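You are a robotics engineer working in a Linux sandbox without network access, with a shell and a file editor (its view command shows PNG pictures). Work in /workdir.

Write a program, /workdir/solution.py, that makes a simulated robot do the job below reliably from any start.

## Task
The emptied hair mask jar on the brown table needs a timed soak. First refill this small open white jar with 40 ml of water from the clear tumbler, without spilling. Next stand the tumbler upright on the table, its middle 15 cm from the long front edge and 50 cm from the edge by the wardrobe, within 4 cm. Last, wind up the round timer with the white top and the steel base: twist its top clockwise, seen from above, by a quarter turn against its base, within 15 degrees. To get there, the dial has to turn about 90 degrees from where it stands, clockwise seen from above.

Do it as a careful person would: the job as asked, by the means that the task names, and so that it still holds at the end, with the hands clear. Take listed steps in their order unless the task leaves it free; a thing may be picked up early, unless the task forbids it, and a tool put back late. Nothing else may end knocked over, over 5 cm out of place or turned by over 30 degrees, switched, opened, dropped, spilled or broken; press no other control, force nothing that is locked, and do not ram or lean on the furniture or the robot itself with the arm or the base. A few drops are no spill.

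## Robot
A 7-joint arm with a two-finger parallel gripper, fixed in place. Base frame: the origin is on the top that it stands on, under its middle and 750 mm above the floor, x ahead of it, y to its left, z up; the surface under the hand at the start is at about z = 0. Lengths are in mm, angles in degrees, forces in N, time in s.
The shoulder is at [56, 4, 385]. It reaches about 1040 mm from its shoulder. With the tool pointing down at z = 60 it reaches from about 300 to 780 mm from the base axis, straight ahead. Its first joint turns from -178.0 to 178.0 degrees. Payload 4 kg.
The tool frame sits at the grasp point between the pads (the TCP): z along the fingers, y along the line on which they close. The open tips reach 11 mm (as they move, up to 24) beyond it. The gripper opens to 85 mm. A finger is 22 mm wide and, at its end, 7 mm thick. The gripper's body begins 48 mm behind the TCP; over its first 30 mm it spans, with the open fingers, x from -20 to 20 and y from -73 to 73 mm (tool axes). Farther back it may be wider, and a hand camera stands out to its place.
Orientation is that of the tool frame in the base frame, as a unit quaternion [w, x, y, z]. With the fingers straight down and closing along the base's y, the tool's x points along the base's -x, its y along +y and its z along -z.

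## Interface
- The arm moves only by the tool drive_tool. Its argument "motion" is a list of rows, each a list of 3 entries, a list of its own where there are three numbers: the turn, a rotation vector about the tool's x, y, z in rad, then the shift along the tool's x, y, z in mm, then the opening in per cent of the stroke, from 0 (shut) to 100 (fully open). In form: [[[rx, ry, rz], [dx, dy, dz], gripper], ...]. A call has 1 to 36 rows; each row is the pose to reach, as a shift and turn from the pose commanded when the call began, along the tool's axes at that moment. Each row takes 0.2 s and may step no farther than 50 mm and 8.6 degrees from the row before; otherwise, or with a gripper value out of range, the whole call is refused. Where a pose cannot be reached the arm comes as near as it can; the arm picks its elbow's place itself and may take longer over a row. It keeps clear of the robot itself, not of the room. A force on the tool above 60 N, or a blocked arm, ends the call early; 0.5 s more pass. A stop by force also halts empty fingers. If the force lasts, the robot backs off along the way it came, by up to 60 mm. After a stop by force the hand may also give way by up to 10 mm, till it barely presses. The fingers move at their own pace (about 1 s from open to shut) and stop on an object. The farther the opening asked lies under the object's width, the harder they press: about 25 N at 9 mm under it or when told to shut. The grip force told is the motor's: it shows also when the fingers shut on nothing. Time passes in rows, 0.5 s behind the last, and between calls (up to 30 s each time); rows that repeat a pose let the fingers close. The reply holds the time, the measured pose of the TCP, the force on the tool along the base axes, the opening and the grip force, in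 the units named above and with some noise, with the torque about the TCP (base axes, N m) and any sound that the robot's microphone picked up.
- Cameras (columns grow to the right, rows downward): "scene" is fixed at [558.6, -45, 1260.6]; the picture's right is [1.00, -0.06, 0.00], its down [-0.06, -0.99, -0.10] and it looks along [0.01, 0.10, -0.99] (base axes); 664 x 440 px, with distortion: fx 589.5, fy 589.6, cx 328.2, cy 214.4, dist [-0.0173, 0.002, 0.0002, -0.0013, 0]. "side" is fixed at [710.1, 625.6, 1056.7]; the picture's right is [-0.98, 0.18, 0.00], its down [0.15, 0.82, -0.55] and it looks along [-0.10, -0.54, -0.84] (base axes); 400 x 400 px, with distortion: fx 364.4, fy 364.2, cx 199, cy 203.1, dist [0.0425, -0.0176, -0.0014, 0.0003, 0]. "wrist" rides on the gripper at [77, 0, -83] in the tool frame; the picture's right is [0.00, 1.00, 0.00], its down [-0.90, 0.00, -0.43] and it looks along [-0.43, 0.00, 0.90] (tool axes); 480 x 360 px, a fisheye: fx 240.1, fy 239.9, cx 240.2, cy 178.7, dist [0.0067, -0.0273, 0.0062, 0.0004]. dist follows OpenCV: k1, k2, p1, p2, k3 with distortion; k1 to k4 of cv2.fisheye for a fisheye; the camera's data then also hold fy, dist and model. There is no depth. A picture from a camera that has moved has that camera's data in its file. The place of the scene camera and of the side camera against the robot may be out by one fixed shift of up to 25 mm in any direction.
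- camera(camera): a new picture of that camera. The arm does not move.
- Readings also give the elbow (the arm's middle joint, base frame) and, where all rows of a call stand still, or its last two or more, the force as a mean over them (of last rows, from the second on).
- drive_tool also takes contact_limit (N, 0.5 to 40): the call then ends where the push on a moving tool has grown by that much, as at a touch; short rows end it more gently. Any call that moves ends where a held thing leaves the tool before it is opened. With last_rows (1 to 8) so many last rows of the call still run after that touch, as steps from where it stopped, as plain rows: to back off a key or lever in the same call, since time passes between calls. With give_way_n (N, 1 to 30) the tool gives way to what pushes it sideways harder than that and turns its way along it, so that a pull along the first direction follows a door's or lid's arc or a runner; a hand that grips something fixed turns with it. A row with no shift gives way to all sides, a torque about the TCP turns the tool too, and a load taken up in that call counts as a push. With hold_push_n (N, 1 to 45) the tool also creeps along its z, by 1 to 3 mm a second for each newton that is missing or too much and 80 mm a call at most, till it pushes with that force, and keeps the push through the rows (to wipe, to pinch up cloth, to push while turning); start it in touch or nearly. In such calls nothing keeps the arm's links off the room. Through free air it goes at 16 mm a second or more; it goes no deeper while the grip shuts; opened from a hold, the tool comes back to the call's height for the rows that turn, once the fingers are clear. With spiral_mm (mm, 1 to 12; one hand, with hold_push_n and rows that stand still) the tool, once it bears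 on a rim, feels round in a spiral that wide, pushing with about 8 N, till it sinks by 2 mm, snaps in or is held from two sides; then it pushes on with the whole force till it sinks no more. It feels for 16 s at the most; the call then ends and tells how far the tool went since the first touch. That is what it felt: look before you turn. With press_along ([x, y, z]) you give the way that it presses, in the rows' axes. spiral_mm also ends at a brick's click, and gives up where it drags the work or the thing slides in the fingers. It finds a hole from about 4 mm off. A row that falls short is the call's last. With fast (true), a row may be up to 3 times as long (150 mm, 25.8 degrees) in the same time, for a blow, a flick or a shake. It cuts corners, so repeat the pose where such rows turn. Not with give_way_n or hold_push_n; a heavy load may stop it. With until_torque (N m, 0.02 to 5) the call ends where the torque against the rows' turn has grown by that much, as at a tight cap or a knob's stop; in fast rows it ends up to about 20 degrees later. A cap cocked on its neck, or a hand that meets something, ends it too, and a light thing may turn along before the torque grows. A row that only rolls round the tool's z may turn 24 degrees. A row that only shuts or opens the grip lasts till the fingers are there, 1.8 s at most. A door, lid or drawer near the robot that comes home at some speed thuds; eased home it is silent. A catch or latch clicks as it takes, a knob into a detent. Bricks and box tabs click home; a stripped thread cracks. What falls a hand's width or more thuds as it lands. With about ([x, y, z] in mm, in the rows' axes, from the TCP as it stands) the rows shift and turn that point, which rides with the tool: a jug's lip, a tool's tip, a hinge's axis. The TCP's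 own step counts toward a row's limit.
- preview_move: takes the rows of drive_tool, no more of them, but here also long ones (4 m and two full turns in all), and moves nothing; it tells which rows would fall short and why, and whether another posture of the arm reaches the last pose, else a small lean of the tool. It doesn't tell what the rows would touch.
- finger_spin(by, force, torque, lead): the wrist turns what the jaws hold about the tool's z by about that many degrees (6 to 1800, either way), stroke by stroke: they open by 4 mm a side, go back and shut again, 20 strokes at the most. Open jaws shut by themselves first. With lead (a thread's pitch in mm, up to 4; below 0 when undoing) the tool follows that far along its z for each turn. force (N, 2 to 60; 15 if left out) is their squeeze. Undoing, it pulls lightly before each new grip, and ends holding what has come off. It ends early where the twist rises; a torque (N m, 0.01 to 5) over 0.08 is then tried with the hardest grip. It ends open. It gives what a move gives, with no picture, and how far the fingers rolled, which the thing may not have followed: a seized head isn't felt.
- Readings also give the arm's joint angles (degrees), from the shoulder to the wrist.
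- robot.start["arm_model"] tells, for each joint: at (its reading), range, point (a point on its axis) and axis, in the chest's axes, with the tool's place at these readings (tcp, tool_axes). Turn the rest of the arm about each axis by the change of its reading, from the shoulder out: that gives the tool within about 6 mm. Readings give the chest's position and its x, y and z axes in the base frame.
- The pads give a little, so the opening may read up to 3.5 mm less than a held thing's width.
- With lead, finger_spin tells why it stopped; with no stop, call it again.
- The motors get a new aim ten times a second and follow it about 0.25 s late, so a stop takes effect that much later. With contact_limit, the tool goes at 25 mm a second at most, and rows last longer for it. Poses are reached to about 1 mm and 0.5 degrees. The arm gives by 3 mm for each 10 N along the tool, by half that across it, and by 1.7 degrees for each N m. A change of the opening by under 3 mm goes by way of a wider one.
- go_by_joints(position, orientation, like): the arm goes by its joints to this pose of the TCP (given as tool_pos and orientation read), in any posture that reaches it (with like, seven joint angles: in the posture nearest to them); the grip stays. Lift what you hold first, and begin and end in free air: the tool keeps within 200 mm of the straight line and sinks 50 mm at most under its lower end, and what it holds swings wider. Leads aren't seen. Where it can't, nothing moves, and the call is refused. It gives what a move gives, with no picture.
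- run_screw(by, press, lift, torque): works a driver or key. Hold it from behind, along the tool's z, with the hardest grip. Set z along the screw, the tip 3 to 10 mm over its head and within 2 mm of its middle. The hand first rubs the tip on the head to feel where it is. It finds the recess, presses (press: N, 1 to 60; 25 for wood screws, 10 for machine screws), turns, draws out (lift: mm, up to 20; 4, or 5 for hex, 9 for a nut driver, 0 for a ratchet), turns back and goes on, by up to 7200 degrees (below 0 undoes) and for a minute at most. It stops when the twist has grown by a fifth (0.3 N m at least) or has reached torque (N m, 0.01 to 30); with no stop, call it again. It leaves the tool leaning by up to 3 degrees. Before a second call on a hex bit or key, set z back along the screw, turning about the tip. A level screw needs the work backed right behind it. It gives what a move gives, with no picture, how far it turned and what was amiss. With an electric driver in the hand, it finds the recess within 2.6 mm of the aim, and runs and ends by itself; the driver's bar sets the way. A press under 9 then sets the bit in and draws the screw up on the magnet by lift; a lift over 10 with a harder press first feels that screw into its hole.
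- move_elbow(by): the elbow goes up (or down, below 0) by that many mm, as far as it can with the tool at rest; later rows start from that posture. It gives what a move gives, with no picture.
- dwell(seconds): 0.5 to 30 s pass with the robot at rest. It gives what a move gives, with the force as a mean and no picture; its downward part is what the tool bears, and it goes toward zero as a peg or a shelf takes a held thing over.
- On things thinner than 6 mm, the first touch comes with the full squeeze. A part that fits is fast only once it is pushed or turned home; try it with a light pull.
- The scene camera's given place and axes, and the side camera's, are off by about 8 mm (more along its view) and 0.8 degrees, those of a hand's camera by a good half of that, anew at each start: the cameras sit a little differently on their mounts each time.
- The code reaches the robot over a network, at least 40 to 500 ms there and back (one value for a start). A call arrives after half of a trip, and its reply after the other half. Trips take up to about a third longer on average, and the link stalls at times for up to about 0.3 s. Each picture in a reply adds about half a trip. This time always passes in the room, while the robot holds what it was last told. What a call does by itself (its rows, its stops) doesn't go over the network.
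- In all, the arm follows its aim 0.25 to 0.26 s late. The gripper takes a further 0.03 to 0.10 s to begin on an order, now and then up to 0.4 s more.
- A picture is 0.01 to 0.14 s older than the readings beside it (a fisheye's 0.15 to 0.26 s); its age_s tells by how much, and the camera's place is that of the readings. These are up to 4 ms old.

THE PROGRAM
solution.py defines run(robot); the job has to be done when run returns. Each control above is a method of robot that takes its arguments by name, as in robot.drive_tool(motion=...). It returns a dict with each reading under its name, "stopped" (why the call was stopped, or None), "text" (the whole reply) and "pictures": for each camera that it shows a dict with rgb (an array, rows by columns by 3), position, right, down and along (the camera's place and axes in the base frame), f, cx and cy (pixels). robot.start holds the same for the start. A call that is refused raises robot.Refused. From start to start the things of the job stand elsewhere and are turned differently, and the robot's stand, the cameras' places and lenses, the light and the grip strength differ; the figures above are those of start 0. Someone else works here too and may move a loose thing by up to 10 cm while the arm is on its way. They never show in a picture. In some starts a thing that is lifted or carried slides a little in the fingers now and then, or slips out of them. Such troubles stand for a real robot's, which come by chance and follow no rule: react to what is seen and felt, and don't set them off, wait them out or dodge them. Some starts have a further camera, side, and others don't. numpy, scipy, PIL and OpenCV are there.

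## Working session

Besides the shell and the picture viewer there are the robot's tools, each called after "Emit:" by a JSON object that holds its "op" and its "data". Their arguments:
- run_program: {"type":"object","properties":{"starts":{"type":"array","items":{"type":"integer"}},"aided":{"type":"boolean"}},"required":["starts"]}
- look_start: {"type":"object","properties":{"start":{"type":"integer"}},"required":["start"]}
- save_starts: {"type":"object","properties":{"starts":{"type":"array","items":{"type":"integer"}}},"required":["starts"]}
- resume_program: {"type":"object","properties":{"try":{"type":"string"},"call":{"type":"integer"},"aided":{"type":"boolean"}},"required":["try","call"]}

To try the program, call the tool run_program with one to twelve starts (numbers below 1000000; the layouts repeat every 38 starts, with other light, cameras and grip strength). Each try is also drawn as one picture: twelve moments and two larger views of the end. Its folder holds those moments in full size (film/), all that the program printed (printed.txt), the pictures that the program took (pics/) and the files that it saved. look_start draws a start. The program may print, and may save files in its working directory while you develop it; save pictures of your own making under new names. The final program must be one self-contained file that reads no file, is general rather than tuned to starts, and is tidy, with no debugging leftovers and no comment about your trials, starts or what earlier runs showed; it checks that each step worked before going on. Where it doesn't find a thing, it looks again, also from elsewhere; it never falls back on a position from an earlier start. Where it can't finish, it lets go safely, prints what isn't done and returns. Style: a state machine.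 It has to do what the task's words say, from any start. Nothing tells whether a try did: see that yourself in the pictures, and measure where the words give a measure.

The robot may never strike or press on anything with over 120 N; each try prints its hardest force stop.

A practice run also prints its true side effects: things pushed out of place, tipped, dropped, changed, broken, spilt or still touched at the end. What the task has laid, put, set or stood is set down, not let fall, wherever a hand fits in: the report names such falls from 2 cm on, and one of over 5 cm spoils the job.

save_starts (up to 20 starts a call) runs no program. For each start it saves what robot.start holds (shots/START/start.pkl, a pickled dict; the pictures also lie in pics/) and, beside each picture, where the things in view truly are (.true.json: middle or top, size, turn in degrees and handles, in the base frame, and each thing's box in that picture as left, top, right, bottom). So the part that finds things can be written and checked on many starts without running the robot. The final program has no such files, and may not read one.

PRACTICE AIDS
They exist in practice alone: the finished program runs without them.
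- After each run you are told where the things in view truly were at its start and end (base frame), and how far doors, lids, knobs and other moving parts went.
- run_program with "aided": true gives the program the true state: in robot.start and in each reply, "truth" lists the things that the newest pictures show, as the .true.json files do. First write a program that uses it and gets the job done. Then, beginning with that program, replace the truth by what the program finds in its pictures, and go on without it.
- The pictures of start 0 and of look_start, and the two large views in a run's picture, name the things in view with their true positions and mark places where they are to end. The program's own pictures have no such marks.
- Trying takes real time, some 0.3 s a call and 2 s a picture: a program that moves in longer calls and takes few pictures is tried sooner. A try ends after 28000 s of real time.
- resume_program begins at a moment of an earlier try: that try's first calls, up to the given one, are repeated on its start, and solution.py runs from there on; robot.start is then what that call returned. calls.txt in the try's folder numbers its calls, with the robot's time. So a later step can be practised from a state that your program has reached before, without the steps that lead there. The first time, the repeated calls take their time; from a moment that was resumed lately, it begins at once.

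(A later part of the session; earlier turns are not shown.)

```bash
cd /workdir; cat dev/part2.py; cat dev/devwrap.py; cat dev/variants.py
```

```text
# --------------------------------------------------------------------------- moving

class Setback(Exception):
    """A step didn't work out."""


class Arm:
    """Moves by poses in the base frame, and keeps the latest readings."""

    def __init__(self, robot):
        self.robot = robot
        self.reading = robot.start
        self.grip = OPEN

    @property
    def place(self):
        return np.array(self.reading["tool_pos"], float)

    @property
    def axes(self):
        return Rotation.from_quat(np.roll(self.reading["orientation"], -1)).as_matrix()

    @property
    def heading(self):
        left = -self.axes[:, 1]
        return float(np.degrees(np.arctan2(-left[0], left[1])))

    def grips(self, least, most):
        return self.grip == SHUT and least < self.reading["gripper_width"] < most

    def drive(self, rows, **options):
        """Runs rows of (turn, shift); tells why they were stopped, or None."""
        motion = [[list(map(float, spin)), list(map(float, shift)), self.grip] for spin, shift in rows]
        self.reading = self.robot.drive_tool(motion=motion, **options)
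        return self.reading["stopped"]

    def follow(self, poses, may_stop=False, **options):
        place, axes = self.place, self.axes
        stopped = self.drive([(Rotation.from_matrix(axes.T @ a).as_rotvec(), axes.T @ (p - place))
                              for p, a in poses], **options)
        if stopped and not may_stop:
            raise Setback(f"a move was stopped: {stopped}")
        if not stopped and np.linalg.norm(self.place - poses[-1][0]) > 12:
            raise Setback("the arm fell short of a pose")
        return bool(stopped)

    def move(self, place, axes=None, speed=220.0, spin=40.0, **options):
        """A straight move that starts and ends gently, at these top speeds per second."""
        begin, first = self.place, self.axes
        twist = Rotation.from_matrix(first.T @ (first if axes is None else axes)).as_rotvec()
        seconds = 1.5 * max(np.linalg.norm(place - begin) / speed,
                            np.degrees(np.linalg.norm(twist)) / spin)
        time = np.linspace(0, 1, int(np.clip(np.ceil(seconds / 0.2), 2, 36)) + 1)[1:]
        return self.follow([(begin + k * (place - begin), first @ Rotation.from_rotvec(k * twist).as_matrix())
                            for k in time ** 2 * (3 - 2 * time)], **options)

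    def rise_to(self, z):
        if self.place[2] < z - 5:
            self.move(at_height(self.place, z))

    def unfold(self, place, axes):
        """Goes to a pose in the posture with the elbow up and the wrist in mid-range."""
        self.reading = self.robot.go_by_joints(
            position=place.tolist(), like=[0, 25, 0, 95, 0, 60, 0],
            orientation=np.roll(Rotation.from_matrix(axes).as_quat(), 1).tolist())
        if self.reading["stopped"]:
            raise Setback(f"a move was stopped: {self.reading['stopped']}")

        self.grip = opening
        self.drive([(np.zeros(3), np.zeros(3))] * 3)

    def weigh(self, seconds):
        """The weight that the hand bears, in N."""
        self.reading = self.robot.dwell(seconds=seconds)
        return -self.reading.get("mean force", self.reading["ft_force"])[2]


# ------------------------------------------------------------------------- planning

GRASP_PITCH, GRASP_HEIGHT, GRASP_SHORT, GRASP_RUN_UP = 20.0, 48.0, 4.0, 65.0
PLANNED_HOLD = Hold(pointing(0, GRASP_PITCH).T @ [GRASP_SHORT, 0, RIM_HEIGHT - GRASP_HEIGHT],
                    pointing(0, GRASP_PITCH).T)
HOVER = 95.0
ROOM = 15.0
LIP_PAST_MIDDLE, LIP_STAND_OFF = 0.0, -42.0
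POUR_SPEED, POUR_HEAD, POUR_ROWS, RETURN_SPEED = 15.0, 4.5, 15, 30.0
HOME = (np.array([520.0, 0.0, 290.0]), pointing(0, 90))
OVERVIEWS = [(np.array([590.0, -140.0, 290.0]), pointing(85, 62)),
             (np.array([570.0, 0.0, 310.0]), pointing(0, 68)),
             (np.array([480.0, 20.0, 300.0]), pointing(60, 70)),
             (np.array([620.0, 120.0, 300.0]), pointing(-70, 68))]
WARDROBE_VIEWS = [(np.array([340.0, 330.0, 400.0]), pointing(130, 65)),
                  (np.array([330.0, 430.0, 420.0]), pointing(150, 65))]


def pouring_pose(hold, jar, heading, tilt, past_middle=None):
    """Tool pose with the lip as low over the jar as the tumbler's wall and foot allow."""
    past_middle = LIP_PAST_MIDDLE if past_middle is None else past_middle
    wall = np.radians(tilt) + BORE_TAPER
    foot_drop = max(RIM_HEIGHT * np.cos(wall), 0.0)
    drop_at_jar = np.clip((JAR_PROFILE[-1][1] + LIP_PAST_MIDDLE) / np.tan(wall), 0, foot_drop)
    height = max(JAR_HEIGHT + 6 + drop_at_jar, foot_drop + 15)
    return hold.tool_for_lip(at_height(jar + past_middle * ahead(heading), height), heading, tilt)


def run_up(pose, heading):
    return pose[0] - GRASP_RUN_UP * ahead(heading), pose[1]


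def clearance(poses, balls, tops):
    """Least gap between balls that ride on the tool and things that stand up to `tops`."""
    middles = np.concatenate([place + balls[:, :3] @ axes.T for place, axes in poses])
    gaps = middles[:, None] - tops
    gaps[..., 2] = np.maximum(gaps[..., 2], 0)
    return float((np.linalg.norm(gaps, axis=-1).min(1) - np.tile(balls[:, 3], len(poses))).min())


def awkwardness(poses, balls, tops):
    """Grows as the poses crowd other things, or as the arm has to fold or stretch for them."""
    reach = max(abs(np.linalg.norm(place - WRIST_BEHIND_TCP * axes[:, 2] - SHOULDER) - 510)
                for place, axes in poses)
    return reach / 100 + max(reach - 180, 0) / 5 + max(ROOM - clearance(poses, balls, tops), 0) / 3


def best_heading(side, cost):
    """(cost, heading) of the best heading to the robot's left (side 1) or right (side -1)."""
    return min((cost(heading), heading) for heading in side * np.arange(35.0, 131.0, 5))


# -------------------------------------------------------------------------- the job

class Job:
    """A state machine: each state is a method that returns the next state, or None at the end."""

    MOST_SETBACKS = 8

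    def __init__(self, robot):
        self.robot = robot
        self.arm = Arm(robot)
        self.camera_shift = None
        self.front_edge = self.goal = None
        self.tumbler = self.jar = self.dial = None
        self.towel = np.zeros((0, 3))
        self.hold = None
        self.side = 1
        self.water_at_first = self.water = None
        self.pours = 0
        self.wound = 0.0
        self.to_do = ["refill the jar", "stand the tumbler at its place", "wind up the timer"]

    def run(self):
        state, setbacks = self.measure_table, 0
        while state:
            try:
                state = state()
            except (Setback, self.robot.Refused) as trouble:
                print(f"{state.__name__}: {trouble}")
                setbacks += 1
                state = self.recover if setbacks < self.MOST_SETBACKS else self.give_up
        print("Not done: " + "; ".join(self.to_do) if self.to_do else "The job is done.")

    # Helpers.

    def look(self):
        return View(self.picture(), self.camera_shift)

    def picture(self):
        self.arm.weigh(0.5)  # pictures lag behind the arm
        return self.robot.camera(camera="wrist")["pictures"]["wrist"]

    def finish(self, step):
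        if step in self.to_do:
            self.to_do.remove(step)

    def obstacles(self, jar=True):
        tops = [self.towel, self.dial + DIAL_PROFILE[-1][0] * UP + 32 * spokes(16)]
        if jar:
            tops += [self.jar + JAR_HEIGHT * UP + radius * spokes(24) for radius in (12, 32)]
        return np.concatenate(tops)

    def standing_cost(self, foot, heading):
        pose = PLANNED_HOLD.tool_for_foot(foot, heading)
        halfway = (pose[0] + run_up(pose, heading)[0]) / 2, pose[1]
        return awkwardness([pose, halfway, run_up(pose, heading)], HAND_BALLS, self.obstacles())

    def pouring_cost(self, heading):
        foot = self.beside_jar(heading)
        poses = [PLANNED_HOLD.tool_for_foot(foot, heading)]
        poses += [pouring_pose(PLANNED_HOLD, self.jar, heading, tilt) for tilt in (45, 80)]
        balls = np.concatenate([HAND_BALLS, PLANNED_HOLD.balls()])
        overhang = max((foot - self.front_edge[0]) @ ahead(self.front_edge[1]) + 40, 0)
        return awkwardness(poses, balls, self.obstacles(jar=False)) + overhang / 60

    def beside_jar(self, heading):
        """Where the upright tumbler's foot waits before and after a pour."""
        return at_height(self.jar - 92 * ahead(heading), ROOM + 5)

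    def free_goal(self):
        """The spot nearest to the goal, within its tolerance, that leaves room around the tumbler."""
        spots = [self.goal + reach * way for reach in (0, 8, 16, 24) for way in spokes(12)]
        room = [np.linalg.norm((self.obstacles() - spot)[:, :2], axis=1).min() for spot in spots]
        if max(room) < RIM_RADIUS + 2:
            raise Setback("the tumbler's place is taken")
        return spots[int(np.argmax(np.minimum(room, RIM_RADIUS + 12)))]

    def foot_in_hand(self):
        return self.arm.place + self.arm.axes @ (self.hold.rim - RIM_HEIGHT * self.hold.axes[:, 2])

    def carry(self, foot, heading):
        """Takes the tumbler upright to `foot`, lifting it over whatever stands on the way."""
        begin, balls = self.foot_in_hand(), np.concatenate([HAND_BALLS, self.hold.balls()])
        for z in (foot[2], JAR_HEIGHT + 30, 150):
            way = [self.hold.tool_for_foot(at_height(begin + k * (foot - begin), z),
                                           self.arm.heading + k * (heading - self.arm.heading))
                   for k in np.linspace(0, 1, 15)]
            if clearance(way, balls, self.obstacles()) > 8:
                break
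        if abs(begin[2] - z) > 4:
            self.arm.move(*way[0], speed=80)
        self.arm.move(*way[-1], speed=80, spin=25)
        if z != foot[2]:
            self.arm.move(*self.hold.tool_for_foot(foot, heading), contact_limit=6)

    def check_hold(self):
        """Looks how the tumbler sits in the hand now; returns the picture."""
        view = self.look()
        seen = self.hold.seen_in(view) if self.arm.grips(60, 83) else None
        if seen is None:
            raise Setback("the tumbler isn't in the hand as it should be")
        tipped = np.degrees(Rotation.from_matrix(self.hold.axes.T @ seen.axes).magnitude())
        if tipped > 1.5:
            self.hold = seen
        elif np.linalg.norm(seen.rim - self.hold.rim) > 0.7:
            self.hold = Hold(seen.rim, self.hold.axes)
        return view

    def set_down(self):
        """Lowers the upright tumbler until the table bears it, lets go and draws back."""
        foot, heading = self.foot_in_hand(), self.arm.heading
        self.arm.move(*self.hold.tool_for_foot(at_height(foot, 5), heading), contact_limit=3, may_stop=True)
        for _ in range(3):
            if self.arm.weigh(1.0) < 1.2:
                break
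            self.arm.move(self.arm.place - 9 * UP, speed=8, contact_limit=4, may_stop=True)
        else:
            raise Setback("the table doesn't bear the tumbler")
        self.tumbler = at_height(foot, 0)
        self.let_go()

    def let_go(self):
        self.hold = None
        self.arm.set_grip(OPEN)
        self.arm.move(*run_up((self.arm.place + 3 * UP, self.arm.axes), self.arm.heading), speed=70)
        self.arm.move(self.arm.place + HOVER * UP)

    # States.

    def measure_table(self):
        """Finds the two edges of the table and from them the tumbler's goal."""
        self.arm.rise_to(280)
        for behind, overview in zip(WARDROBE_VIEWS, OVERVIEWS):
            self.arm.unfold(*behind)
            wardrobe_picture = self.picture()
            self.arm.unfold(*overview)
            picture = self.picture()
            self.camera_shift = find_camera_shift(picture)
            if self.camera_shift is None:
                continue
            view = View(picture, self.camera_shift)
            self.front_edge = find_edge(view, np.array([560.0, 0, 0]), -90, np.linspace(-350, 450, 60),
                                        np.arange(20, 320, 3), np.arange(-10, 10.1, 0.5))
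            if self.front_edge is None:
                continue
            point, facing = self.front_edge
            on_goal_line = point - FROM_FRONT_EDGE * ahead(facing)
            edge = find_edge(View(wardrobe_picture, self.camera_shift), on_goal_line, facing - 90,
                             np.linspace(-700, -250, 50), np.arange(580, 900, 3), [0.0])
            if edge is not None:
                self.goal = edge[0] - FROM_WARDROBE_EDGE * ahead(edge[1])
                return self.next_step() if self.spot_things(view, {}) else self.find_things
        raise Setback("the table's edges weren't found")

    def spot_things(self, view, found):
        """Adds what the picture shows to `found`; tells whether all three things are known."""
        for name, finder in (("tumbler", find_tumbler), ("jar", find_jar)):
            if found.get(name) is None:
                found[name] = finder(view)
        if found.get("dial") is None and found["jar"] is not None:
            found["dial"], self.towel = find_dial(view, found["jar"]), find_towel(view)
        if any(found.get(name) is None for name in ("tumbler", "jar", "dial")):
            return False
        self.tumbler, self.jar, self.dial = found["tumbler"], found["jar"], found["dial"]
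        return True

    def find_things(self):
        """Looks over the table, from one side after another, for tumbler, jar and timer."""
        found = {}
        for overview in OVERVIEWS:
            self.go_high(*overview)
            if self.spot_things(self.look(), found):
                return self.next_step()
        raise Setback("not found: " + ", ".join(name for name in found if found[name] is None))

    def go_high(self, place, axes):
        """Moves the empty hand above the things; it changes sides with the fingers down."""
        self.arm.rise_to(GRASP_HEIGHT + HOVER)
        if self.arm.axes[1, 2] * axes[1, 2] < -0.05:
            self.arm.move(*HOME)
        self.arm.move(place, axes)

    def next_step(self):
        if "stand the tumbler at its place" in self.to_do:
            return self.reach_for_tumbler
        return self.wind_timer if self.to_do else None

    def reach_for_tumbler(self):
        """Chooses the side to work from and brings the open hand down in front of the tumbler."""
        def cost(side):
            return (best_heading(side, lambda h: self.standing_cost(self.tumbler, h))[0]
                    + best_heading(side, self.pouring_cost)[0]
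                    + best_heading(side, lambda h: self.standing_cost(self.goal, h))[0])

        for _ in range(4):
            self.side = min((1, -1), key=cost)
            heading = best_heading(self.side, lambda h: self.standing_cost(self.tumbler, h))[1]
            place, axes = run_up(PLANNED_HOLD.tool_for_foot(self.tumbler, heading), heading)
            self.go_high(place + HOVER * UP, axes)
            if self.still_there(self.look()):
                break
        else:
            raise Setback("the tumbler doesn't stay in one place")
        self.arm.move(*run_up(PLANNED_HOLD.tool_for_foot(self.tumbler, heading), heading), contact_limit=5)
        return self.grasp_tumbler if self.still_there(self.look()) else self.reach_for_tumbler

    def still_there(self, view):
        seen = find_tumbler(view, self.tumbler)
        if seen is None:
            raise Setback("the tumbler isn't where it was")
        moved, self.tumbler = apart(seen, self.tumbler), seen
        return moved < 12

    def grasp_tumbler(self):
        """Closes the hand around the tumbler, reads its water level and lifts it."""
        heading = self.arm.heading
        pose = PLANNED_HOLD.tool_for_foot(self.tumbler, heading)
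        self.arm.move(*run_up(pose, heading), speed=30)
        self.arm.move(*pose, contact_limit=5)
        self.arm.set_grip(SHUT)
        view = self.look()
        upright = Hold(PLANNED_HOLD.rim, view.tool_axes.T @ turn("z", heading))
        self.hold = upright.seen_in(view, upright=True) if self.arm.grips(68, 82) else None
        if self.hold is None:
            self.let_go()
            raise Setback("the hand didn't close around the tumbler")
        self.arm.move(self.arm.place + (ROOM + 5) * UP, speed=30)
        if self.arm.weigh(1.0) < 1.5:
            raise Setback("the tumbler didn't come up with the hand")
        return self.gauge_water if "refill the jar" in self.to_do else self.place_tumbler

    def gauge_water(self):
        """Holds the tumbler upright beside the jar and tells by its level how much has left it."""
        heading = best_heading(self.side, self.pouring_cost)[1]
        self.carry(self.beside_jar(heading), heading)
        self.arm.weigh(1.0)
        view = self.check_hold()
        self.water = self.hold.water_in(view)
        if self.water is None:
            raise Setback("the water level doesn't show")
        if self.pours == 0:
            self.water_at_first = self.water
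            return self.aim_at_jar
        poured = self.water_at_first - self.water
        print(f"{poured:.0f} ml have been poured.")
        if poured < DOSE - 6:
            return self.aim_at_jar if self.pours < 4 else self.give_up
        self.finish("refill the jar")
        return self.place_tumbler

    def aim_at_jar(self):
        """Tips the tumbler short of pouring, sights the jar and brings the lip over it."""
        heading, tilt = self.arm.heading, tilt_that_keeps(self.water, -8)
        self.arm.move(*pouring_pose(self.hold, self.jar, heading, tilt, LIP_STAND_OFF), speed=60, spin=25)
        seen = find_jar(self.check_hold(), self.jar)
        if seen is None:
            raise Setback("the jar isn't where it was")
        moved, self.jar = apart(seen, self.jar), seen
        if moved > 15:
            return self.gauge_water
        self.arm.move(*pouring_pose(self.hold, self.jar, heading, tilt), speed=30)
        return self.pour

    def pour(self):
        """Pours in one go and rights the tumbler briskly: a trickle runs down its outside."""
        heading, first = self.arm.heading, tilt_that_keeps(self.water, -8)
        last = tilt_that_keeps(self.water_at_first - DOSE, POUR_HEAD)
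        down, up = (int(np.ceil((last - first) / (0.2 * speed))) for speed in (POUR_SPEED, RETURN_SPEED))
        tilts = [*np.linspace(first, last, down + 1)[1:], *[last] * POUR_ROWS,
                 *np.linspace(last, first, up + 1)[1:]]
        self.pours += 1
        self.arm.follow([pouring_pose(self.hold, self.jar, heading, tilt) for tilt in tilts])
        self.arm.weigh(1.0)  # the last drops fall into the jar
        self.arm.move(*pouring_pose(self.hold, self.jar, heading, first, LIP_STAND_OFF), speed=50)
        self.arm.move(*self.hold.tool_for_foot(self.beside_jar(heading), heading), speed=60, spin=25)
        return self.gauge_water

    def place_tumbler(self):
        """Stands the tumbler at its goal and looks whether it is there."""
        spot = self.free_goal()
        heading = best_heading(self.side, lambda h: self.standing_cost(spot, h))[1]
        self.carry(at_height(spot, ROOM + 5), heading)
        self.check_hold()
        self.arm.move(*self.hold.tool_for_foot(at_height(spot, ROOM), heading), speed=30, spin=15)
        self.set_down()
        self.still_there(self.look())
        if apart(self.tumbler, self.goal) > 30:
            raise Setback("the tumbler stands off its place")
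        self.finish("stand the tumbler at its place")
        return self.find_things

    def wind_timer(self):
        """Twists the timer's top while pressing it down, so that friction holds its base."""
        twist = WIND + 2 - self.wound
        beside = self.dial + 50 * UP - 75 * ahead(60), pointing(60, 28)
        self.go_high(*beside)
        side_before = self.look()
        self.arm.move(self.dial + 55 * UP, pointing(twist / 2, 90))
        top_before = self.look()
        before = refine_dial([side_before, top_before], self.dial)
        if before is None:
            raise Setback("the timer isn't where it was")
        self.arm.move(before + 48 * UP, speed=60)
        self.arm.move(before + 22 * UP, contact_limit=5)
        self.arm.set_grip(SHUT)
        if not self.arm.grips(55, 66):
            raise Setback("the hand didn't close around the timer's top")
        heading = self.arm.heading
        rolls = [0.0] * 8 + list(np.linspace(0, np.radians(twist), 21)[1:]) + [np.radians(twist)] * 2
        self.arm.drive([((0, 0, roll), np.zeros(3)) for roll in rolls], hold_push_n=8)
        twisted = heading - self.arm.heading
        self.arm.set_grip(OPEN)
        self.arm.move(at_height(self.arm.place, top_before.tool[2]), speed=60)
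        top_after = self.look()
        self.arm.move(*beside)
        side_after = self.look()
        after = refine_dial([side_after, top_after], before)
        if after is None:
            raise Setback("the timer isn't where it was")
        print(twisted, find_scale_turn(top_before, before, top_after, after, twisted),
              find_pointer(side_before, before), find_pointer(side_after, after))
        self.finish("wind up the timer")
        self.go_high(*OVERVIEWS[0])
        return None

    def recover(self):
        """Empties the hand safely and starts over from what the table shows."""
        if self.hold is not None and self.arm.grips(60, 83):
            self.set_down()
        elif self.arm.grip == SHUT:
            self.hold = None
            self.arm.set_grip(OPEN)
        self.arm.rise_to(200)
        return self.measure_table if self.goal is None else self.find_things

    def give_up(self):
        try:
            self.recover()
        except (Setback, self.robot.Refused) as trouble:
            print(f"give_up: {trouble}")


def run(robot):
    Job(robot).run()


# ---- development wrapper
import time as _time, sys as _sys
np.set_printoptions(precision=1,suppress=True,linewidth=200)
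_search=search
def search(*a,**k):
    r=_search(*a,**k); print('   fit',_sys._getframe(1).f_code.co_name,r[0],round(r[1],2)); return r
class _Log:
    def __init__(s,robot): s._r=robot; s.start=robot.start; s.Refused=robot.Refused; s.n=0; s.t0=_time.time()
    def __getattr__(s,name):
        f=getattr(s._r,name)
        def g(**k):
            t=_time.time(); r=f(**k); s.n+=1
            fr=_sys._getframe(1); ch=[]
            while fr and fr.f_code.co_name!='run': ch.append(fr.f_code.co_name); fr=fr.f_back
            if name=='camera':
                print(s.n,'PIC',ch[-1:],f'real {_time.time()-t:.0f}',[(x['name'][:4],x['centre'],x.get('tilt',x.get('now')),x.get('yaw')) for x in r.get('truth',[]) if x['name'] in('tumbler','hair mask jar','dial','kitchen timer')])
            elif 'picture' not in ch:
                ex=[l for l in r['text'].split('\n') if l.split(':')[0] not in('clock','tool_pos','orientation','ft_force','mean force','ft_torque','gripper_width','finger_force','joint angles','elbow','chest position','chest axes',"joints allow a turn about the tool's z of")]
                print(s.n,'/'.join(ch[::-1][:3]),f"real {_time.time()-t:.0f} t={r.get('clock')}",r.get('tool_pos'),'F',r.get('mean force',r.get('ft_force')),'w',r.get('gripper_width'),r.get('finger_force'),'q',[round(q) for q in r.get('joint angles',[])],*ex)
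            return r
        return g
def run(robot):
    j=Job(_Log(robot)); j.run(); print('goal',j.goal,'front',j.front_edge,'water',j.water_at_first,j.water,'side',j.side); print(' '*3000)
import sys,pickle
# usage: variants.py "start:code" ...
V={}
for a in sys.argv[1:]:
    i,c=a.split(':',1); V[tuple(pickle.load(open(f'/workdir/shots/{i}/start.pkl','rb'))['tool_pos'])]=c
src=''.join(open(f'/workdir/dev/{f}.py').read() for f in('part1','part2','devwrap'))
src+=f'''
_V={V!r}
_run=run
def run(robot):
    k=min(_V,key=lambda k:np.linalg.norm(np.array(k)-robot.start['tool_pos'])); print('VARIANT',_V[k]); exec(_V[k],globals()); _run(robot)
_pt=Job.place_tumbler
def place_tumbler(self):
    h=self.arm.heading; n=_pt(self)
    self.arm.move(at_height(self.jar-70*ahead(h),135),pointing(h,70)); print('PUDDLE'); self.look(); return n
Job.place_tumbler=place_tumbler
'''
open('/workdir/solution.py','w').write(src)
```

```bash
cd /workdir; cut -c1-260 runs/006_start1/printed.txt | head -150
```

```text
VARIANT LIP_PAST_MIDDLE,POUR_SPEED,POUR_HEAD,POUR_ROWS,RETURN_SPEED=0,15,4.5,15,30
1 measure_table/unfold real 3 t=4.2 [340.0, 330.4, 400.1] F [-0.1, 0.4, -0.7] w 84.9 0.1 q [-11, 38, -76, 89, 13, 72, 69]
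3 PIC ['measure_table'] real 3 [('tumb', [462.0, 23.0, 46.0], 0, -71.0), ('hair', [573.0, -35.0, 25.0], 0, 94.0), ('dial', [770.0, -10.0, 103.0], 0.0, None)]
4 measure_table/unfold real 2 t=8.5 [590.2, -140.2, 289.7] F [0.3, 0.2, -0.1] w 84.9 0.1 q [-55, 62, -70, 65, 28, 81, 85]
6 PIC ['measure_table'] real 2 [('tumb', [462.0, 23.0, 46.0], 0, -71.0), ('hair', [573.0, -35.0, 25.0], 0, 94.0), ('dial', [770.0, -10.0, 103.0], 0.0, None), ('kitc', [770.0, -10.0, 72.0], 0, 0.0)]
   fit find_camera_shift [-2.9 -1.6 -1.1] 0.76
   fit find_edge [148.    0.1] 0.87
   fit find_edge [688.   0.] 0.82
   fit find_tumbler [460.8  24.8  92.5] 0.52
   fit find_jar [571.7 -34.5   0. ] 0.81
   fit find_dial [765.4 -11.2  95.7] 0.93
7 reach_for_tumbler/go_high/move real 6 t=17.4 [520.5, 0.1, 291.2] F [0.3, 0.3, -0.6] w 84.9 0.0 q [-25, 32, -38, 92, 22, 63, -19]
8 reach_for_tumbler/go_high/move real 4 t=22.2 [436.9, 89.3, 140.7] F [-0.3, -0.3, 0.3] w 84.9 0.2 q [69, 69, 25, 101, 37, 63, -153]
10 PIC ['reach_for_tumbler'] real 2 [('tumb', [462.0, 23.0, 46.0], 0, -71.0), ('hair', [573.0, -35.0, 25.0], 0, 94.0), ('dial', [770.0, -10.0, 103.0], 0.0, None), ('kitc', [770.0, -10.0, 72.0], 0, 0.0)]
   fit find_tumbler [462.7  23.   92.5] 0.7
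11 reach_for_tumbler/move/follow real 5 t=28.5 [438.2, 88.4, 48.7] F [-0.4, -0.3, 0.1] w 84.9 0.0 q [68, 81, 22, 94, 35, 60, -158]
13 PIC ['reach_for_tumbler'] real 1 [('tumb', [462.0, 23.0, 46.0], 0, -71.0), ('hair', [573.0, -35.0, 25.0], 0, 94.0), ('dial', [770.0, -10.0, 103.0], 0.0, None), ('kitc', [770.0, -10.0, 72.0], 0, 0.0)]
   fit find_tumbler [462.   23.5  92.5] 0.67
14 grasp_tumbler/move/follow real 2 t=31.5 [438.8, 87.9, 47.8] F [0.2, 0.0, -0.7] w 84.9 0.1 q [67, 81, 22, 94, 35, 60, -157]
15 grasp_tumbler/move/follow real 4 t=34.8 [460.2, 24.8, 49.3] F [-0.7, 0.8, 0.0] w 84.9 0.2 q [64, 82, 27, 100, 40, 50, -159]
16 grasp_tumbler/set_grip/drive real 3 t=36.4 [460.5, 25.3, 49.0] F [-0.07, 0.08, 0.28] w 74.6 38.1 q [64, 82, 27, 100, 39, 50, -159]
18 PIC ['grasp_tumbler'] real 1 [('tumb', [461.0, 22.0, 46.0], 0, -71.0), ('hair', [573.0, -35.0, 25.0], 0, 94.0), ('dial', [770.0, -10.0, 103.0], 0.0, None), ('kitc', [770.0, -10.0, 72.0], 0, 0.0)]
   fit seen_in [ 40.7  -0.1 -13.    0.    0. ] 0.53
19 grasp_tumbler/move/follow real 3 t=39.4 [460.3, 27.1, 67.4] F [-0.6, 0.1, -3.6] w 74.6 38.0 q [65, 80, 28, 102, 40, 50, -158]
20 grasp_tumbler/weigh real 2 t=41.1 [460.3, 27.1, 67.2] F [0.06, 0.06, -3.54] w 74.6 38.1 q [65, 80, 28, 102, 40, 50, -158]
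21 gauge_water/carry/move real 5 t=43.4 [541.1, 52.6, 68.6] F [0.7, 0.1, -4.0] w 74.6 38.2 q [58, 81, 28, 87, 40, 58, -149]
22 gauge_water/weigh real 2 t=45.1 [541.0, 53.0, 68.7] F [-0.04, -0.12, -3.37] w 74.6 38.4 q [58, 81, 28, 87, 40, 58, -149]
24 PIC ['gauge_water'] real 3 [('tumb', [542.0, 50.0, 65.0], 0, -71.0), ('hair', [573.0, -35.0, 25.0], 0, 94.0), ('dial', [770.0, -10.0, 103.0], 0.0, None), ('kitc', [770.0, -10.0, 72.0], 0, 0.0)]
   fit seen_in [ 39.6   0.8 -12.1   0.   -1.9] 0.52
   fit water_in [35.6] 0.49
25 aim_at_jar/move/follow real 12 t=51.1 [537.0, 60.0, 86.6] F [0.0, -0.9, -2.9] w 74.6 38.3 q [19, 49, 2, 102, 30, 32, -114]
27 PIC ['aim_at_jar'] real 4 [('tumb', [537.0, 61.0, 83.0], 53, -72.0), ('hair', [573.0, -35.0, 25.0], 0, 94.0), ('dial', [770.0, -10.0, 103.0], 0.0, None), ('kitc', [770.0, -10.0, 72.0], 0, 0.0)]
   fit seen_in [ 40.1   0.2 -11.4   0.4  -3. ] 0.61
   fit find_jar [573.5 -35.8   0. ] 0.41
aim_at_jar: the jar isn't where it was
28 recover/set_down/move real 13 t=56.5 [524.2, 97.1, 57.0] F [0.2, 0.1, -3.7] w 74.6 38.5 q [58, 79, 24, 84, 37, 60, -147]
29 recover/set_down/weigh real 3 t=58.2 [524.3, 97.1, 57.1] F [0.19, 0.02, -3.41] w 74.6 37.8 q [58, 79, 24, 84, 37, 60, -147]
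30 recover/set_down/move real 4 t=60.2 [523.6, 98.6, 52.5] F [0.0, 1.1, -3.5] w 74.6 37.9 q [58, 79, 24, 84, 37, 60, -147] stopped in row 7: the force on the tool changed by as much as was asked; the commanded pose now lies on the row's line, as far along as t
31 recover/set_down/weigh real 2 t=61.8 [523.8, 98.6, 52.6] F [0.12, -0.06, -3.52] w 74.6 37.8 q [58, 79, 24, 84, 37, 60, -147]
32 recover/set_down/move real 2 t=63.4 [523.2, 98.1, 52.2] F [0.6, 0.6, -2.9] w 74.6 38.0 q [58, 79, 24, 84, 37, 61, -147] stopped in row 5: the force on the tool changed by as much as was asked; the commanded pose now lies on the row's line, as far along as t
33 recover/set_down/weigh real 3 t=65.0 [522.9, 99.0, 52.5] F [0.13, -0.12, -3.5] w 74.6 38.0 q [59, 79, 24, 83, 37, 61, -147]
34 recover/set_down/move real 2 t=66.5 [522.9, 98.9, 52.3] F [-0.2, 0.7, -3.3] w 74.4 38.6 q [59, 79, 24, 83, 37, 61, -147] stopped in row 4: the force on the tool changed by as much as was asked; the commanded pose now lies on the row's line, as far along as 
recover: the table doesn't bear the tumbler
35 recover/set_down/move real 2 t=67.5 [522.2, 97.8, 55.6] F [0.4, 0.7, -3.2] w 74.4 38.2 q [59, 79, 24, 84, 37, 60, -147]
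36 recover/set_down/weigh real 2 t=69.2 [522.3, 97.8, 55.5] F [0.0, 0.01, -3.42] w 74.4 38.1 q [59, 79, 24, 84, 37, 60, -147]
37 recover/set_down/move real 4 t=71.2 [523.5, 98.4, 52.2] F [0.4, 0.2, -3.5] w 74.4 37.9 q [59, 79, 24, 83, 36, 61, -147] stopped in row 7: the force on the tool changed by as much as was asked; the commanded pose now lies on the row's line, as far along as t
38 recover/set_down/weigh real 2 t=72.8 [523.9, 99.3, 52.2] F [0.15, 0.08, -2.78] w 74.4 38.5 q [59, 80, 24, 83, 36, 61, -147]
39 recover/set_down/move real 3 t=74.4 [523.5, 99.1, 52.2] F [0.0, 0.7, -2.5] w 74.4 38.5 q [59, 80, 24, 83, 36, 61, -147] stopped in row 4: the force on the tool changed by as much as was asked; the commanded pose now lies on the row's line, as far along as t
40 recover/set_down/weigh real 3 t=76.0 [523.9, 99.2, 52.4] F [0.05, -0.19, -3.23] w 74.4 38.4 q [59, 79, 24, 83, 36, 61, -147]
41 recover/set_down/move real 2 t=77.4 [523.7, 98.4, 52.2] F [-0.1, 0.2, -2.4] w 74.4 37.8 q [59, 79, 24, 83, 36, 60, -147] stopped in row 4: the force on the tool changed by as much as was asked; the commanded pose now lies on the row's line, as far along as 
recover: the table doesn't bear the tumbler
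42 recover/set_down/move real 1 t=78.5 [523.6, 98.4, 55.8] F [0.3, 0.2, -3.3] w 74.4 37.8 q [59, 79, 24, 84, 36, 61, -147]
43 recover/set_down/weigh real 2 t=80.1 [523.6, 98.4, 55.6] F [-0.05, 0.05, -3.31] w 74.4 37.9 q [59, 79, 24, 84, 36, 61, -147]
44 recover/set_down/move real 3 t=82.2 [522.7, 98.5, 52.3] F [0.6, -0.1, -2.1] w 74.4 38.2 q [59, 80, 24, 83, 36, 61, -147] stopped in row 8: the force on the tool changed by as much as was asked; the commanded pose now lies on the row's line, as far along as 
45 recover/set_down/weigh real 2 t=83.9 [522.0, 99.0, 51.8] F [0.8, -0.33, -1.58] w 74.4 37.2 q [59, 80, 24, 83, 36, 61, -147]
46 recover/set_down/move real 2 t=85.3 [522.0, 99.1, 51.9] F [0.1, 0.1, -1.4] w 74.4 37.5 q [59, 80, 24, 83, 36, 61, -147] stopped in row 4: the force on the tool changed by as much as was asked; the commanded pose now lies on the row's line, as far along as t
47 recover/set_down/weigh real 3 t=87.0 [522.9, 98.8, 51.9] F [-0.74, 0.62, -0.46] w 74.4 38.3 q [59, 80, 24, 83, 36, 61, -147]
48 recover/set_down/let_go real 3 t=88.4 [522.8, 99.1, 51.8] F [-0.46, 0.97, -0.5] w 85.1 0.1 q [59, 80, 24, 83, 36, 61, -147]
49 recover/set_down/let_go real 2 t=90.4 [501.3, 160.5, 54.3] F [0.2, 0.3, -0.6] w 85.1 0.1 q [63, 80, 22, 76, 32, 69, -145]
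50 recover/set_down/let_go real 2 t=91.9 [501.8, 157.1, 150.0] F [-0.6, -0.2, 1.0] w 85.1 0.1 q [64, 69, 23, 83, 35, 72, -141]
51 recover/rise_to/move real 1 t=92.9 [503.2, 157.5, 199.4] F [0.3, -0.3, 0.4] w 85.1 0.0 q [64, 63, 24, 85, 35, 74, -138]
52 find_things/go_high/move real 4 t=97.3 [517.9, 0.8, 290.6] F [1.2, 1.5, -0.2] w 85.1 0.0 q [-21, 30, -32, 94, 18, 61, -16]
53 find_things/go_high/move real 5 t=101.4 [590.1, -140.0, 290.4] F [-0.7, 0.5, -0.7] w 85.1 0.0 q [-54, 59, -62, 65, 22, 80, 89]
55 PIC ['find_things'] real 2 [('tumb', [523.0, 99.0, 46.0], 0, -71.0), ('hair', [573.0, -35.0, 25.0], 0, 94.0), ('dial', [770.0, -10.0, 103.0], 0.0, None), ('kitc', [770.0, -10.0, 72.0], 0, 0.0)]
   fit find_tumbler [521.7  99.4  92.5] 0.59
   fit find_jar [571.8 -34.6   0. ] 0.82
   fit find_dial [766.  -11.4  95.6] 0.93
56 reach_for_tumbler/go_high/move real 5 t=109.5 [517.9, -0.9, 291.0] F [-0.9, 0.0, 1.6] w 85.1 0.1 q [-20, 30, -31, 94, 17, 61, -15]
57 reach_for_tumbler/go_high/move real 4 t=114.1 [481.7, 157.2, 142.5] F [0.3, -0.6, -0.5] w 85.1 0.0 q [81, 73, 37, 99, 34, 52, -142]
59 PIC ['reach_for_tumbler'] real 1 [('tumb', [523.0, 99.0, 46.0], 0, -71.0), ('hair', [573.0, -35.0, 25.0], 0, 94.0), ('dial', [770.0, -10.0, 103.0], 0.0, None), ('kitc', [770.0, -10.0, 72.0], 0, 0.0)]
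   fit find_tumbler [523.9  99.2  92.5] 0.68
60 reach_for_tumbler/move/follow real 4 t=120.3 [483.4, 155.6, 46.9] F [0.1, 0.5, -0.7] w 85.1 0.0 q [79, 85, 34, 91, 30, 51, -146]
62 PIC ['reach_for_tumbler'] real 1 [('tumb', [523.0, 99.0, 46.0], 0, -71.0), ('hair', [573.0, -35.0, 25.0], 0, 94.0), ('dial', [770.0, -10.0, 103.0], 0.0, None), ('kitc', [770.0, -10.0, 72.0], 0, 0.0)]
   fit find_tumbler [522.2  98.7  92.5] 0.59
63 grasp_tumbler/move/follow real 1 t=123.1 [484.6, 155.1, 49.0] F [0.2, -0.3, 0.5] w 85.1 0.1 q [79, 85, 35, 91, 30, 51, -146]
64 grasp_tumbler/move/follow real 2 t=126.3 [519.9, 104.4, 47.1] F [-0.9, 0.3, 0.0] w 85.1 0.0 q [75, 87, 38, 95, 34, 43, -148]
65 grasp_tumbler/set_grip/drive real 1 t=127.9 [519.6, 104.4, 47.6] F [-0.67, -0.1, 1.94] w 75.8 38.0 q [75, 86, 38, 95, 34, 43, -147]
67 PIC ['grasp_tumbler'] real 1 [('tumb', [523.0, 99.0, 46.0], 0, -71.0), ('hair', [573.0, -35.0, 25.0], 0, 94.0), ('dial', [770.0, -10.0, 103.0], 0.0, None), ('kitc', [770.0, -10.0, 72.0], 0, 0.0)]
   fit seen_in [42.9  0.8 -9.   0.   0. ] 0.6
68 grasp_tumbler/move/follow real 2 t=131.0 [521.2, 102.9, 68.0] F [0.3, -0.4, -3.8] w 75.8 38.2 q [75, 84, 39, 97, 34, 42, -146]
69 grasp_tumbler/weigh real 1 t=132.6 [521.1, 102.8, 67.7] F [0.13, -0.05, -3.55] w 75.8 37.8 q [75, 84, 39, 97, 34, 42, -146]
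70 gauge_water/carry/move real 2 t=134.3 [539.1, 59.5, 69.7] F [0.3, 0.1, -2.9] w 75.8 37.9 q [64, 84, 37, 87, 28, 54, -140]
71 gauge_water/weigh real 1 t=135.9 [538.8, 59.6, 69.8] F [-0.04, 0.29, -3.27] w 75.8 38.0 q [64, 84, 37, 87, 28, 54, -140]
73 PIC ['gauge_water'] real 1 [('tumb', [541.0, 53.0, 68.0], 0, -85.0), ('hair', [573.0, -35.0, 25.0], 0, 94.0), ('dial', [770.0, -10.0, 103.0], 0.0, None), ('kitc', [770.0, -10.0, 72.0], 0, 0.0)]
   fit seen_in [42.3  1.  -9.2 -0.2  0.4] 0.56
   fit water_in [37.2] 0.38
74 aim_at_jar/move/follow real 6 t=142.0 [535.5, 61.8, 84.7] F [0.1, 1.3, -2.8] w 75.8 38.2 q [28, 50, 12, 103, 23, 29, -109]
76 PIC ['aim_at_jar'] real 2 [('tumb', [537.0, 59.0, 79.0], 50, -93.0), ('hair', [573.0, -35.0, 25.0], 0, 94.0), ('dial', [770.0, -10.0, 103.0], 0.0, None), ('kitc', [770.0, -10.0, 72.0], 0, 0.0)]
   fit seen_in [43.4  0.3 -8.6  0.9 -2.6] 0.58
   fit find_jar [522.4  97.4   0. ] 0.26
aim_at_jar: the jar isn't where it was
77 recover/set_down/move real 7 t=147.3 [523.0, 99.5, 56.0] F [-0.4, -1.0, -3.8] w 75.8 38.1 q [65, 83, 33, 83, 27, 58, -139]
78 recover/set_down/weigh real 2 t=149.0 [522.9, 99.1, 56.0] F [-0.07, 0.13, -3.54] w 75.8 38.2 q [65, 83, 33, 83, 27, 58, -139]
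79 recover/set_down/move real 2 t=151.3 [522.8, 99.1, 49.4] F [-0.1, 0.0, -3.1] w 75.8 37.9 q [65, 84, 33, 82, 26, 58, -140] stopped in row 9: the force on the tool changed by as much as was asked; the commanded pose now lies on the row's line, as far along as
80 recover/set_down/weigh real 2 t=153.0 [522.4, 99.2, 49.1] F [0.72, -0.15, -1.51] w 75.8 37.9 q [65, 84, 33, 82, 26, 58, -140]
81 recover/set_down/move real 1 t=154.5 [522.1, 99.3, 49.3] F [-0.6, -0.4, -2.6] w 75.8 38.3 q [65, 84, 33, 82, 26, 58, -140] stopped in row 5: the force on the tool changed by as much as was asked; the commanded pose now lies on the row's line, as far along a
82 recover/set_down/weigh real 1 t=156.2 [521.7, 98.8, 49.4] F [0.56, 0.74, -1.48] w 75.8 38.6 q [65, 84, 33, 83, 26, 58, -140]
83 recover/set_down/move real 1 t=157.7 [521.3, 98.6, 49.3] F [0.0, 0.2, -3.0] w 75.8 37.8 q [65, 84, 33, 82, 26, 58, -140] stopped in row 4: the force on the tool changed by as much as was asked; the commanded pose now lies on the row's line, as far along as 
recover: the table doesn't bear the tumbler
84 recover/set_down/move real 1 t=158.7 [522.6, 98.2, 53.3] F [0.0, 0.0, -3.0] w 75.8 37.9 q [65, 83, 34, 84, 27, 57, -140]
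85 recover/set_down/weigh real 1 t=160.4 [522.7, 98.4, 53.3] F [-0.09, -0.11, -3.27] w 75.8 38.1 q [65, 83, 34, 84, 27, 57, -140]
86 recover/set_down/move real 2 t=162.4 [522.8, 98.5, 49.5] F [-1.1, 0.1, -2.8] w 75.8 38.0 q [65, 83, 34, 83, 26, 57, -140] stopped in row 7: the force on the tool changed by as much as was asked; the commanded pose now lies on the row's line, as far along as
87 recover/set_down/weigh real 1 t=164.0 [522.9, 98.6, 49.6] F [0.09, -0.11, -3.5] w 75.8 37.6 q [65, 83, 34, 83, 26, 57, -140]
88 recover/set_down/move real 1 t=165.5 [522.8, 98.6, 49.5] F [-0.2, -0.1, -3.0] w 75.8 37.7 q [65, 83, 34, 83, 26, 57, -140] stopped in row 4: the force on the tool changed by as much as was asked; the commanded pose now lies on the row's line, as far along a
89 recover/set_down/weigh real 1 t=167.1 [522.9, 98.6, 49.7] F [-0.07, 0.23, -3.41] w 75.8 38.2 q [65, 83, 34, 83, 26, 57, -140]
90 recover/set_down/move real 1 t=168.6 [522.9, 98.3, 49.5] F [0.5, 0.3, -3.7] w 75.8 38.3 q [65, 83, 34, 83, 26, 57, -140] stopped in row 4: the force on the tool changed by as much as was asked; the commanded pose now lies on the row's line, as far along as 
recover: the table doesn't bear the tumbler
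91 recover/set_down/move real 1 t=169.6 [522.5, 99.0, 54.5] F [-1.1, -0.1, -3.7] w 75.8 38.3 q [65, 83, 34, 84, 26, 58, -139]
92 recover/set_down/weigh real 2 t=171.3 [522.5, 98.9, 54.7] F [-0.11, -0.18, -3.55] w 75.8 37.9 q [65, 83, 34, 84, 26, 57, -139]
93 recover/set_down/move real 2 t=173.6 [522.4, 98.2, 49.3] F [0.5, 0.1, -2.3] w 75.8 38.4 q [65, 84, 34, 83, 26, 57, -139] stopped in row 8: the force on the tool changed by as much as was asked; the commanded pose now lies on the row's line, as far along as 
94 recover/set_down/weigh real 1 t=175.2 [522.5, 98.2, 49.6] F [-0.27, -0.12, -3.35] w 75.8 38.6 q [65, 84, 34, 83, 26, 57, -139]
95 recover/set_down/move real 1 t=176.7 [522.5, 98.2, 49.3] F [-0.7, -0.1, -3.0] w 75.8 38.2 q [65, 84, 34, 83, 26, 57, -139] stopped in row 4: the force on the tool changed by as much as was asked; the commanded pose now lies on the row's line, as far along a
96 recover/set_down/weigh real 1 t=178.3 [522.6, 98.1, 49.5] F [-0.02, -0.03, -3.36] w 75.8 38.8 q [65, 84, 34, 83, 26, 57, -139]
97 recover/set_down/move real 1 t=179.7 [522.6, 98.1, 49.3] F [-0.7, 0.4, -2.7] w 75.8 37.7 q [65, 84, 34, 83, 26, 57, -139] stopped in row 4: the force on the tool changed by as much as was asked; the commanded pose now lies on the row's line, as far along as
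recover: the table doesn't bear the tumbler
98 recover/set_down/move real 1 t=180.7 [521.6, 98.1, 54.1] F [0.0, 0.3, -3.5] w 75.8 38.2 q [65, 83, 34, 84, 26, 57, -139]
99 recover/set_down/weigh real 1 t=182.4 [521.7, 98.1, 54.1] F [0.19, 0.16, -3.51] w 75.8 38.0 q [65, 83, 34, 84, 26, 57, -139]
100 recover/set_down/move real 2 t=184.4 [522.0, 98.7, 49.4] F [-0.1, 0.6, -2.5] w 75.8 38.0 q [65, 84, 34, 83, 26, 57, -139] stopped in row 7: the force on the tool changed by as much as was asked; the commanded pose now lies on the row's line, as far along a
101 recover/set_down/weigh real 1 t=186.0 [522.2, 98.7, 49.3] F [-0.09, 0.11, -3.25] w 75.8 37.9 q [65, 84, 34, 83, 26, 58, -139]
102 recover/set_down/move real 1 t=187.8 [521.9, 98.8, 49.4] F [-0.1, -0.1, -2.6] w 75.8 38.0 q [65, 84, 34, 83, 26, 57, -139] stopped in row 5: the force on the tool changed by as much as was asked; the commanded pose now lies on the row's line, as far along 
103 recover/set_down/weigh real 1 t=189.6 [522.1, 98.7, 49.5] F [-0.01, 0.1, -3.1] w 75.8 38.0 q [65, 84, 34, 83, 26, 57, -139]
104 recover/set_down/move real 1 t=190.8 [522.3, 97.5, 49.5] F [-0.1, -0.9, -3.4] w 75.8 38.0 q [65, 84, 34, 83, 26, 57, -139] stopped in row 3: the force on the tool changed by as much as was asked; the commanded pose now lies on the row's line, as far along 
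recover: the table doesn't bear the tumbler
105 give_up/recover/set_down real 1 t=191.9 [522.3, 97.0, 54.3] F [0.3, -0.2, -3.3] w 75.8 38.2 q [66, 83, 34, 84, 26, 56, -139]
106 give_up/recover/set_down real 1 t=193.5 [522.5, 97.2, 54.1] F [-0.1, 0.25, -3.55] w 75.8 38.4 q [66, 83, 34, 84, 26, 56, -139]
107 give_up/recover/set_down real 2 t=195.6 [521.9, 99.1, 49.6] F [0.8, -0.6, -3.1] w 75.8 38.2 q [66, 84, 34, 84, 26, 57, -139] stopped in row 7: the force on the tool changed by as much as was asked; the commanded pose now lies on the row's line, as far alon
108 give_up/recover/set_down real 1 t=197.2 [522.0, 99.1, 49.8] F [0.29, 0.01, -3.59] w 75.8 38.0 q [66, 84, 34, 84, 26, 57, -139]
109 give_up/recover/set_down real 1 t=198.6 [521.5, 98.4, 49.5] F [-0.6, -0.2, -2.7] w 75.8 37.9 q [66, 84, 34, 84, 26, 57, -139] stopped in row 4: the force on the tool changed by as much as was asked; the commanded pose now lies on the row's line, as far alo
110 give_up/recover/set_down real 1 t=200.3 [521.7, 98.4, 49.7] F [-0.11, -0.11, -3.38] w 75.8 38.0 q [66, 84, 34, 84, 26, 57, -139]
111 give_up/recover/set_down real 1 t=201.6 [521.0, 98.5, 49.4] F [-0.4, 0.3, -2.0] w 75.8 38.2 q [66, 84, 34, 84, 26, 57, -139] stopped in row 4: the force on the tool changed by as much as was asked; the commanded pose now lies on the row's line, as far alon
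give_up: the table doesn't bear the tumbler
Not done: refill the jar; stand the tumbler at its place; wind up the timer
goal [372.    1.8   0. ] front (array([ 560.2, -148. ,    0. ]), np.float64(-89.9375)) water 93.46648704256363 93.46648704256363 side -1
                                                                                                                                                                                                                                                                    
```

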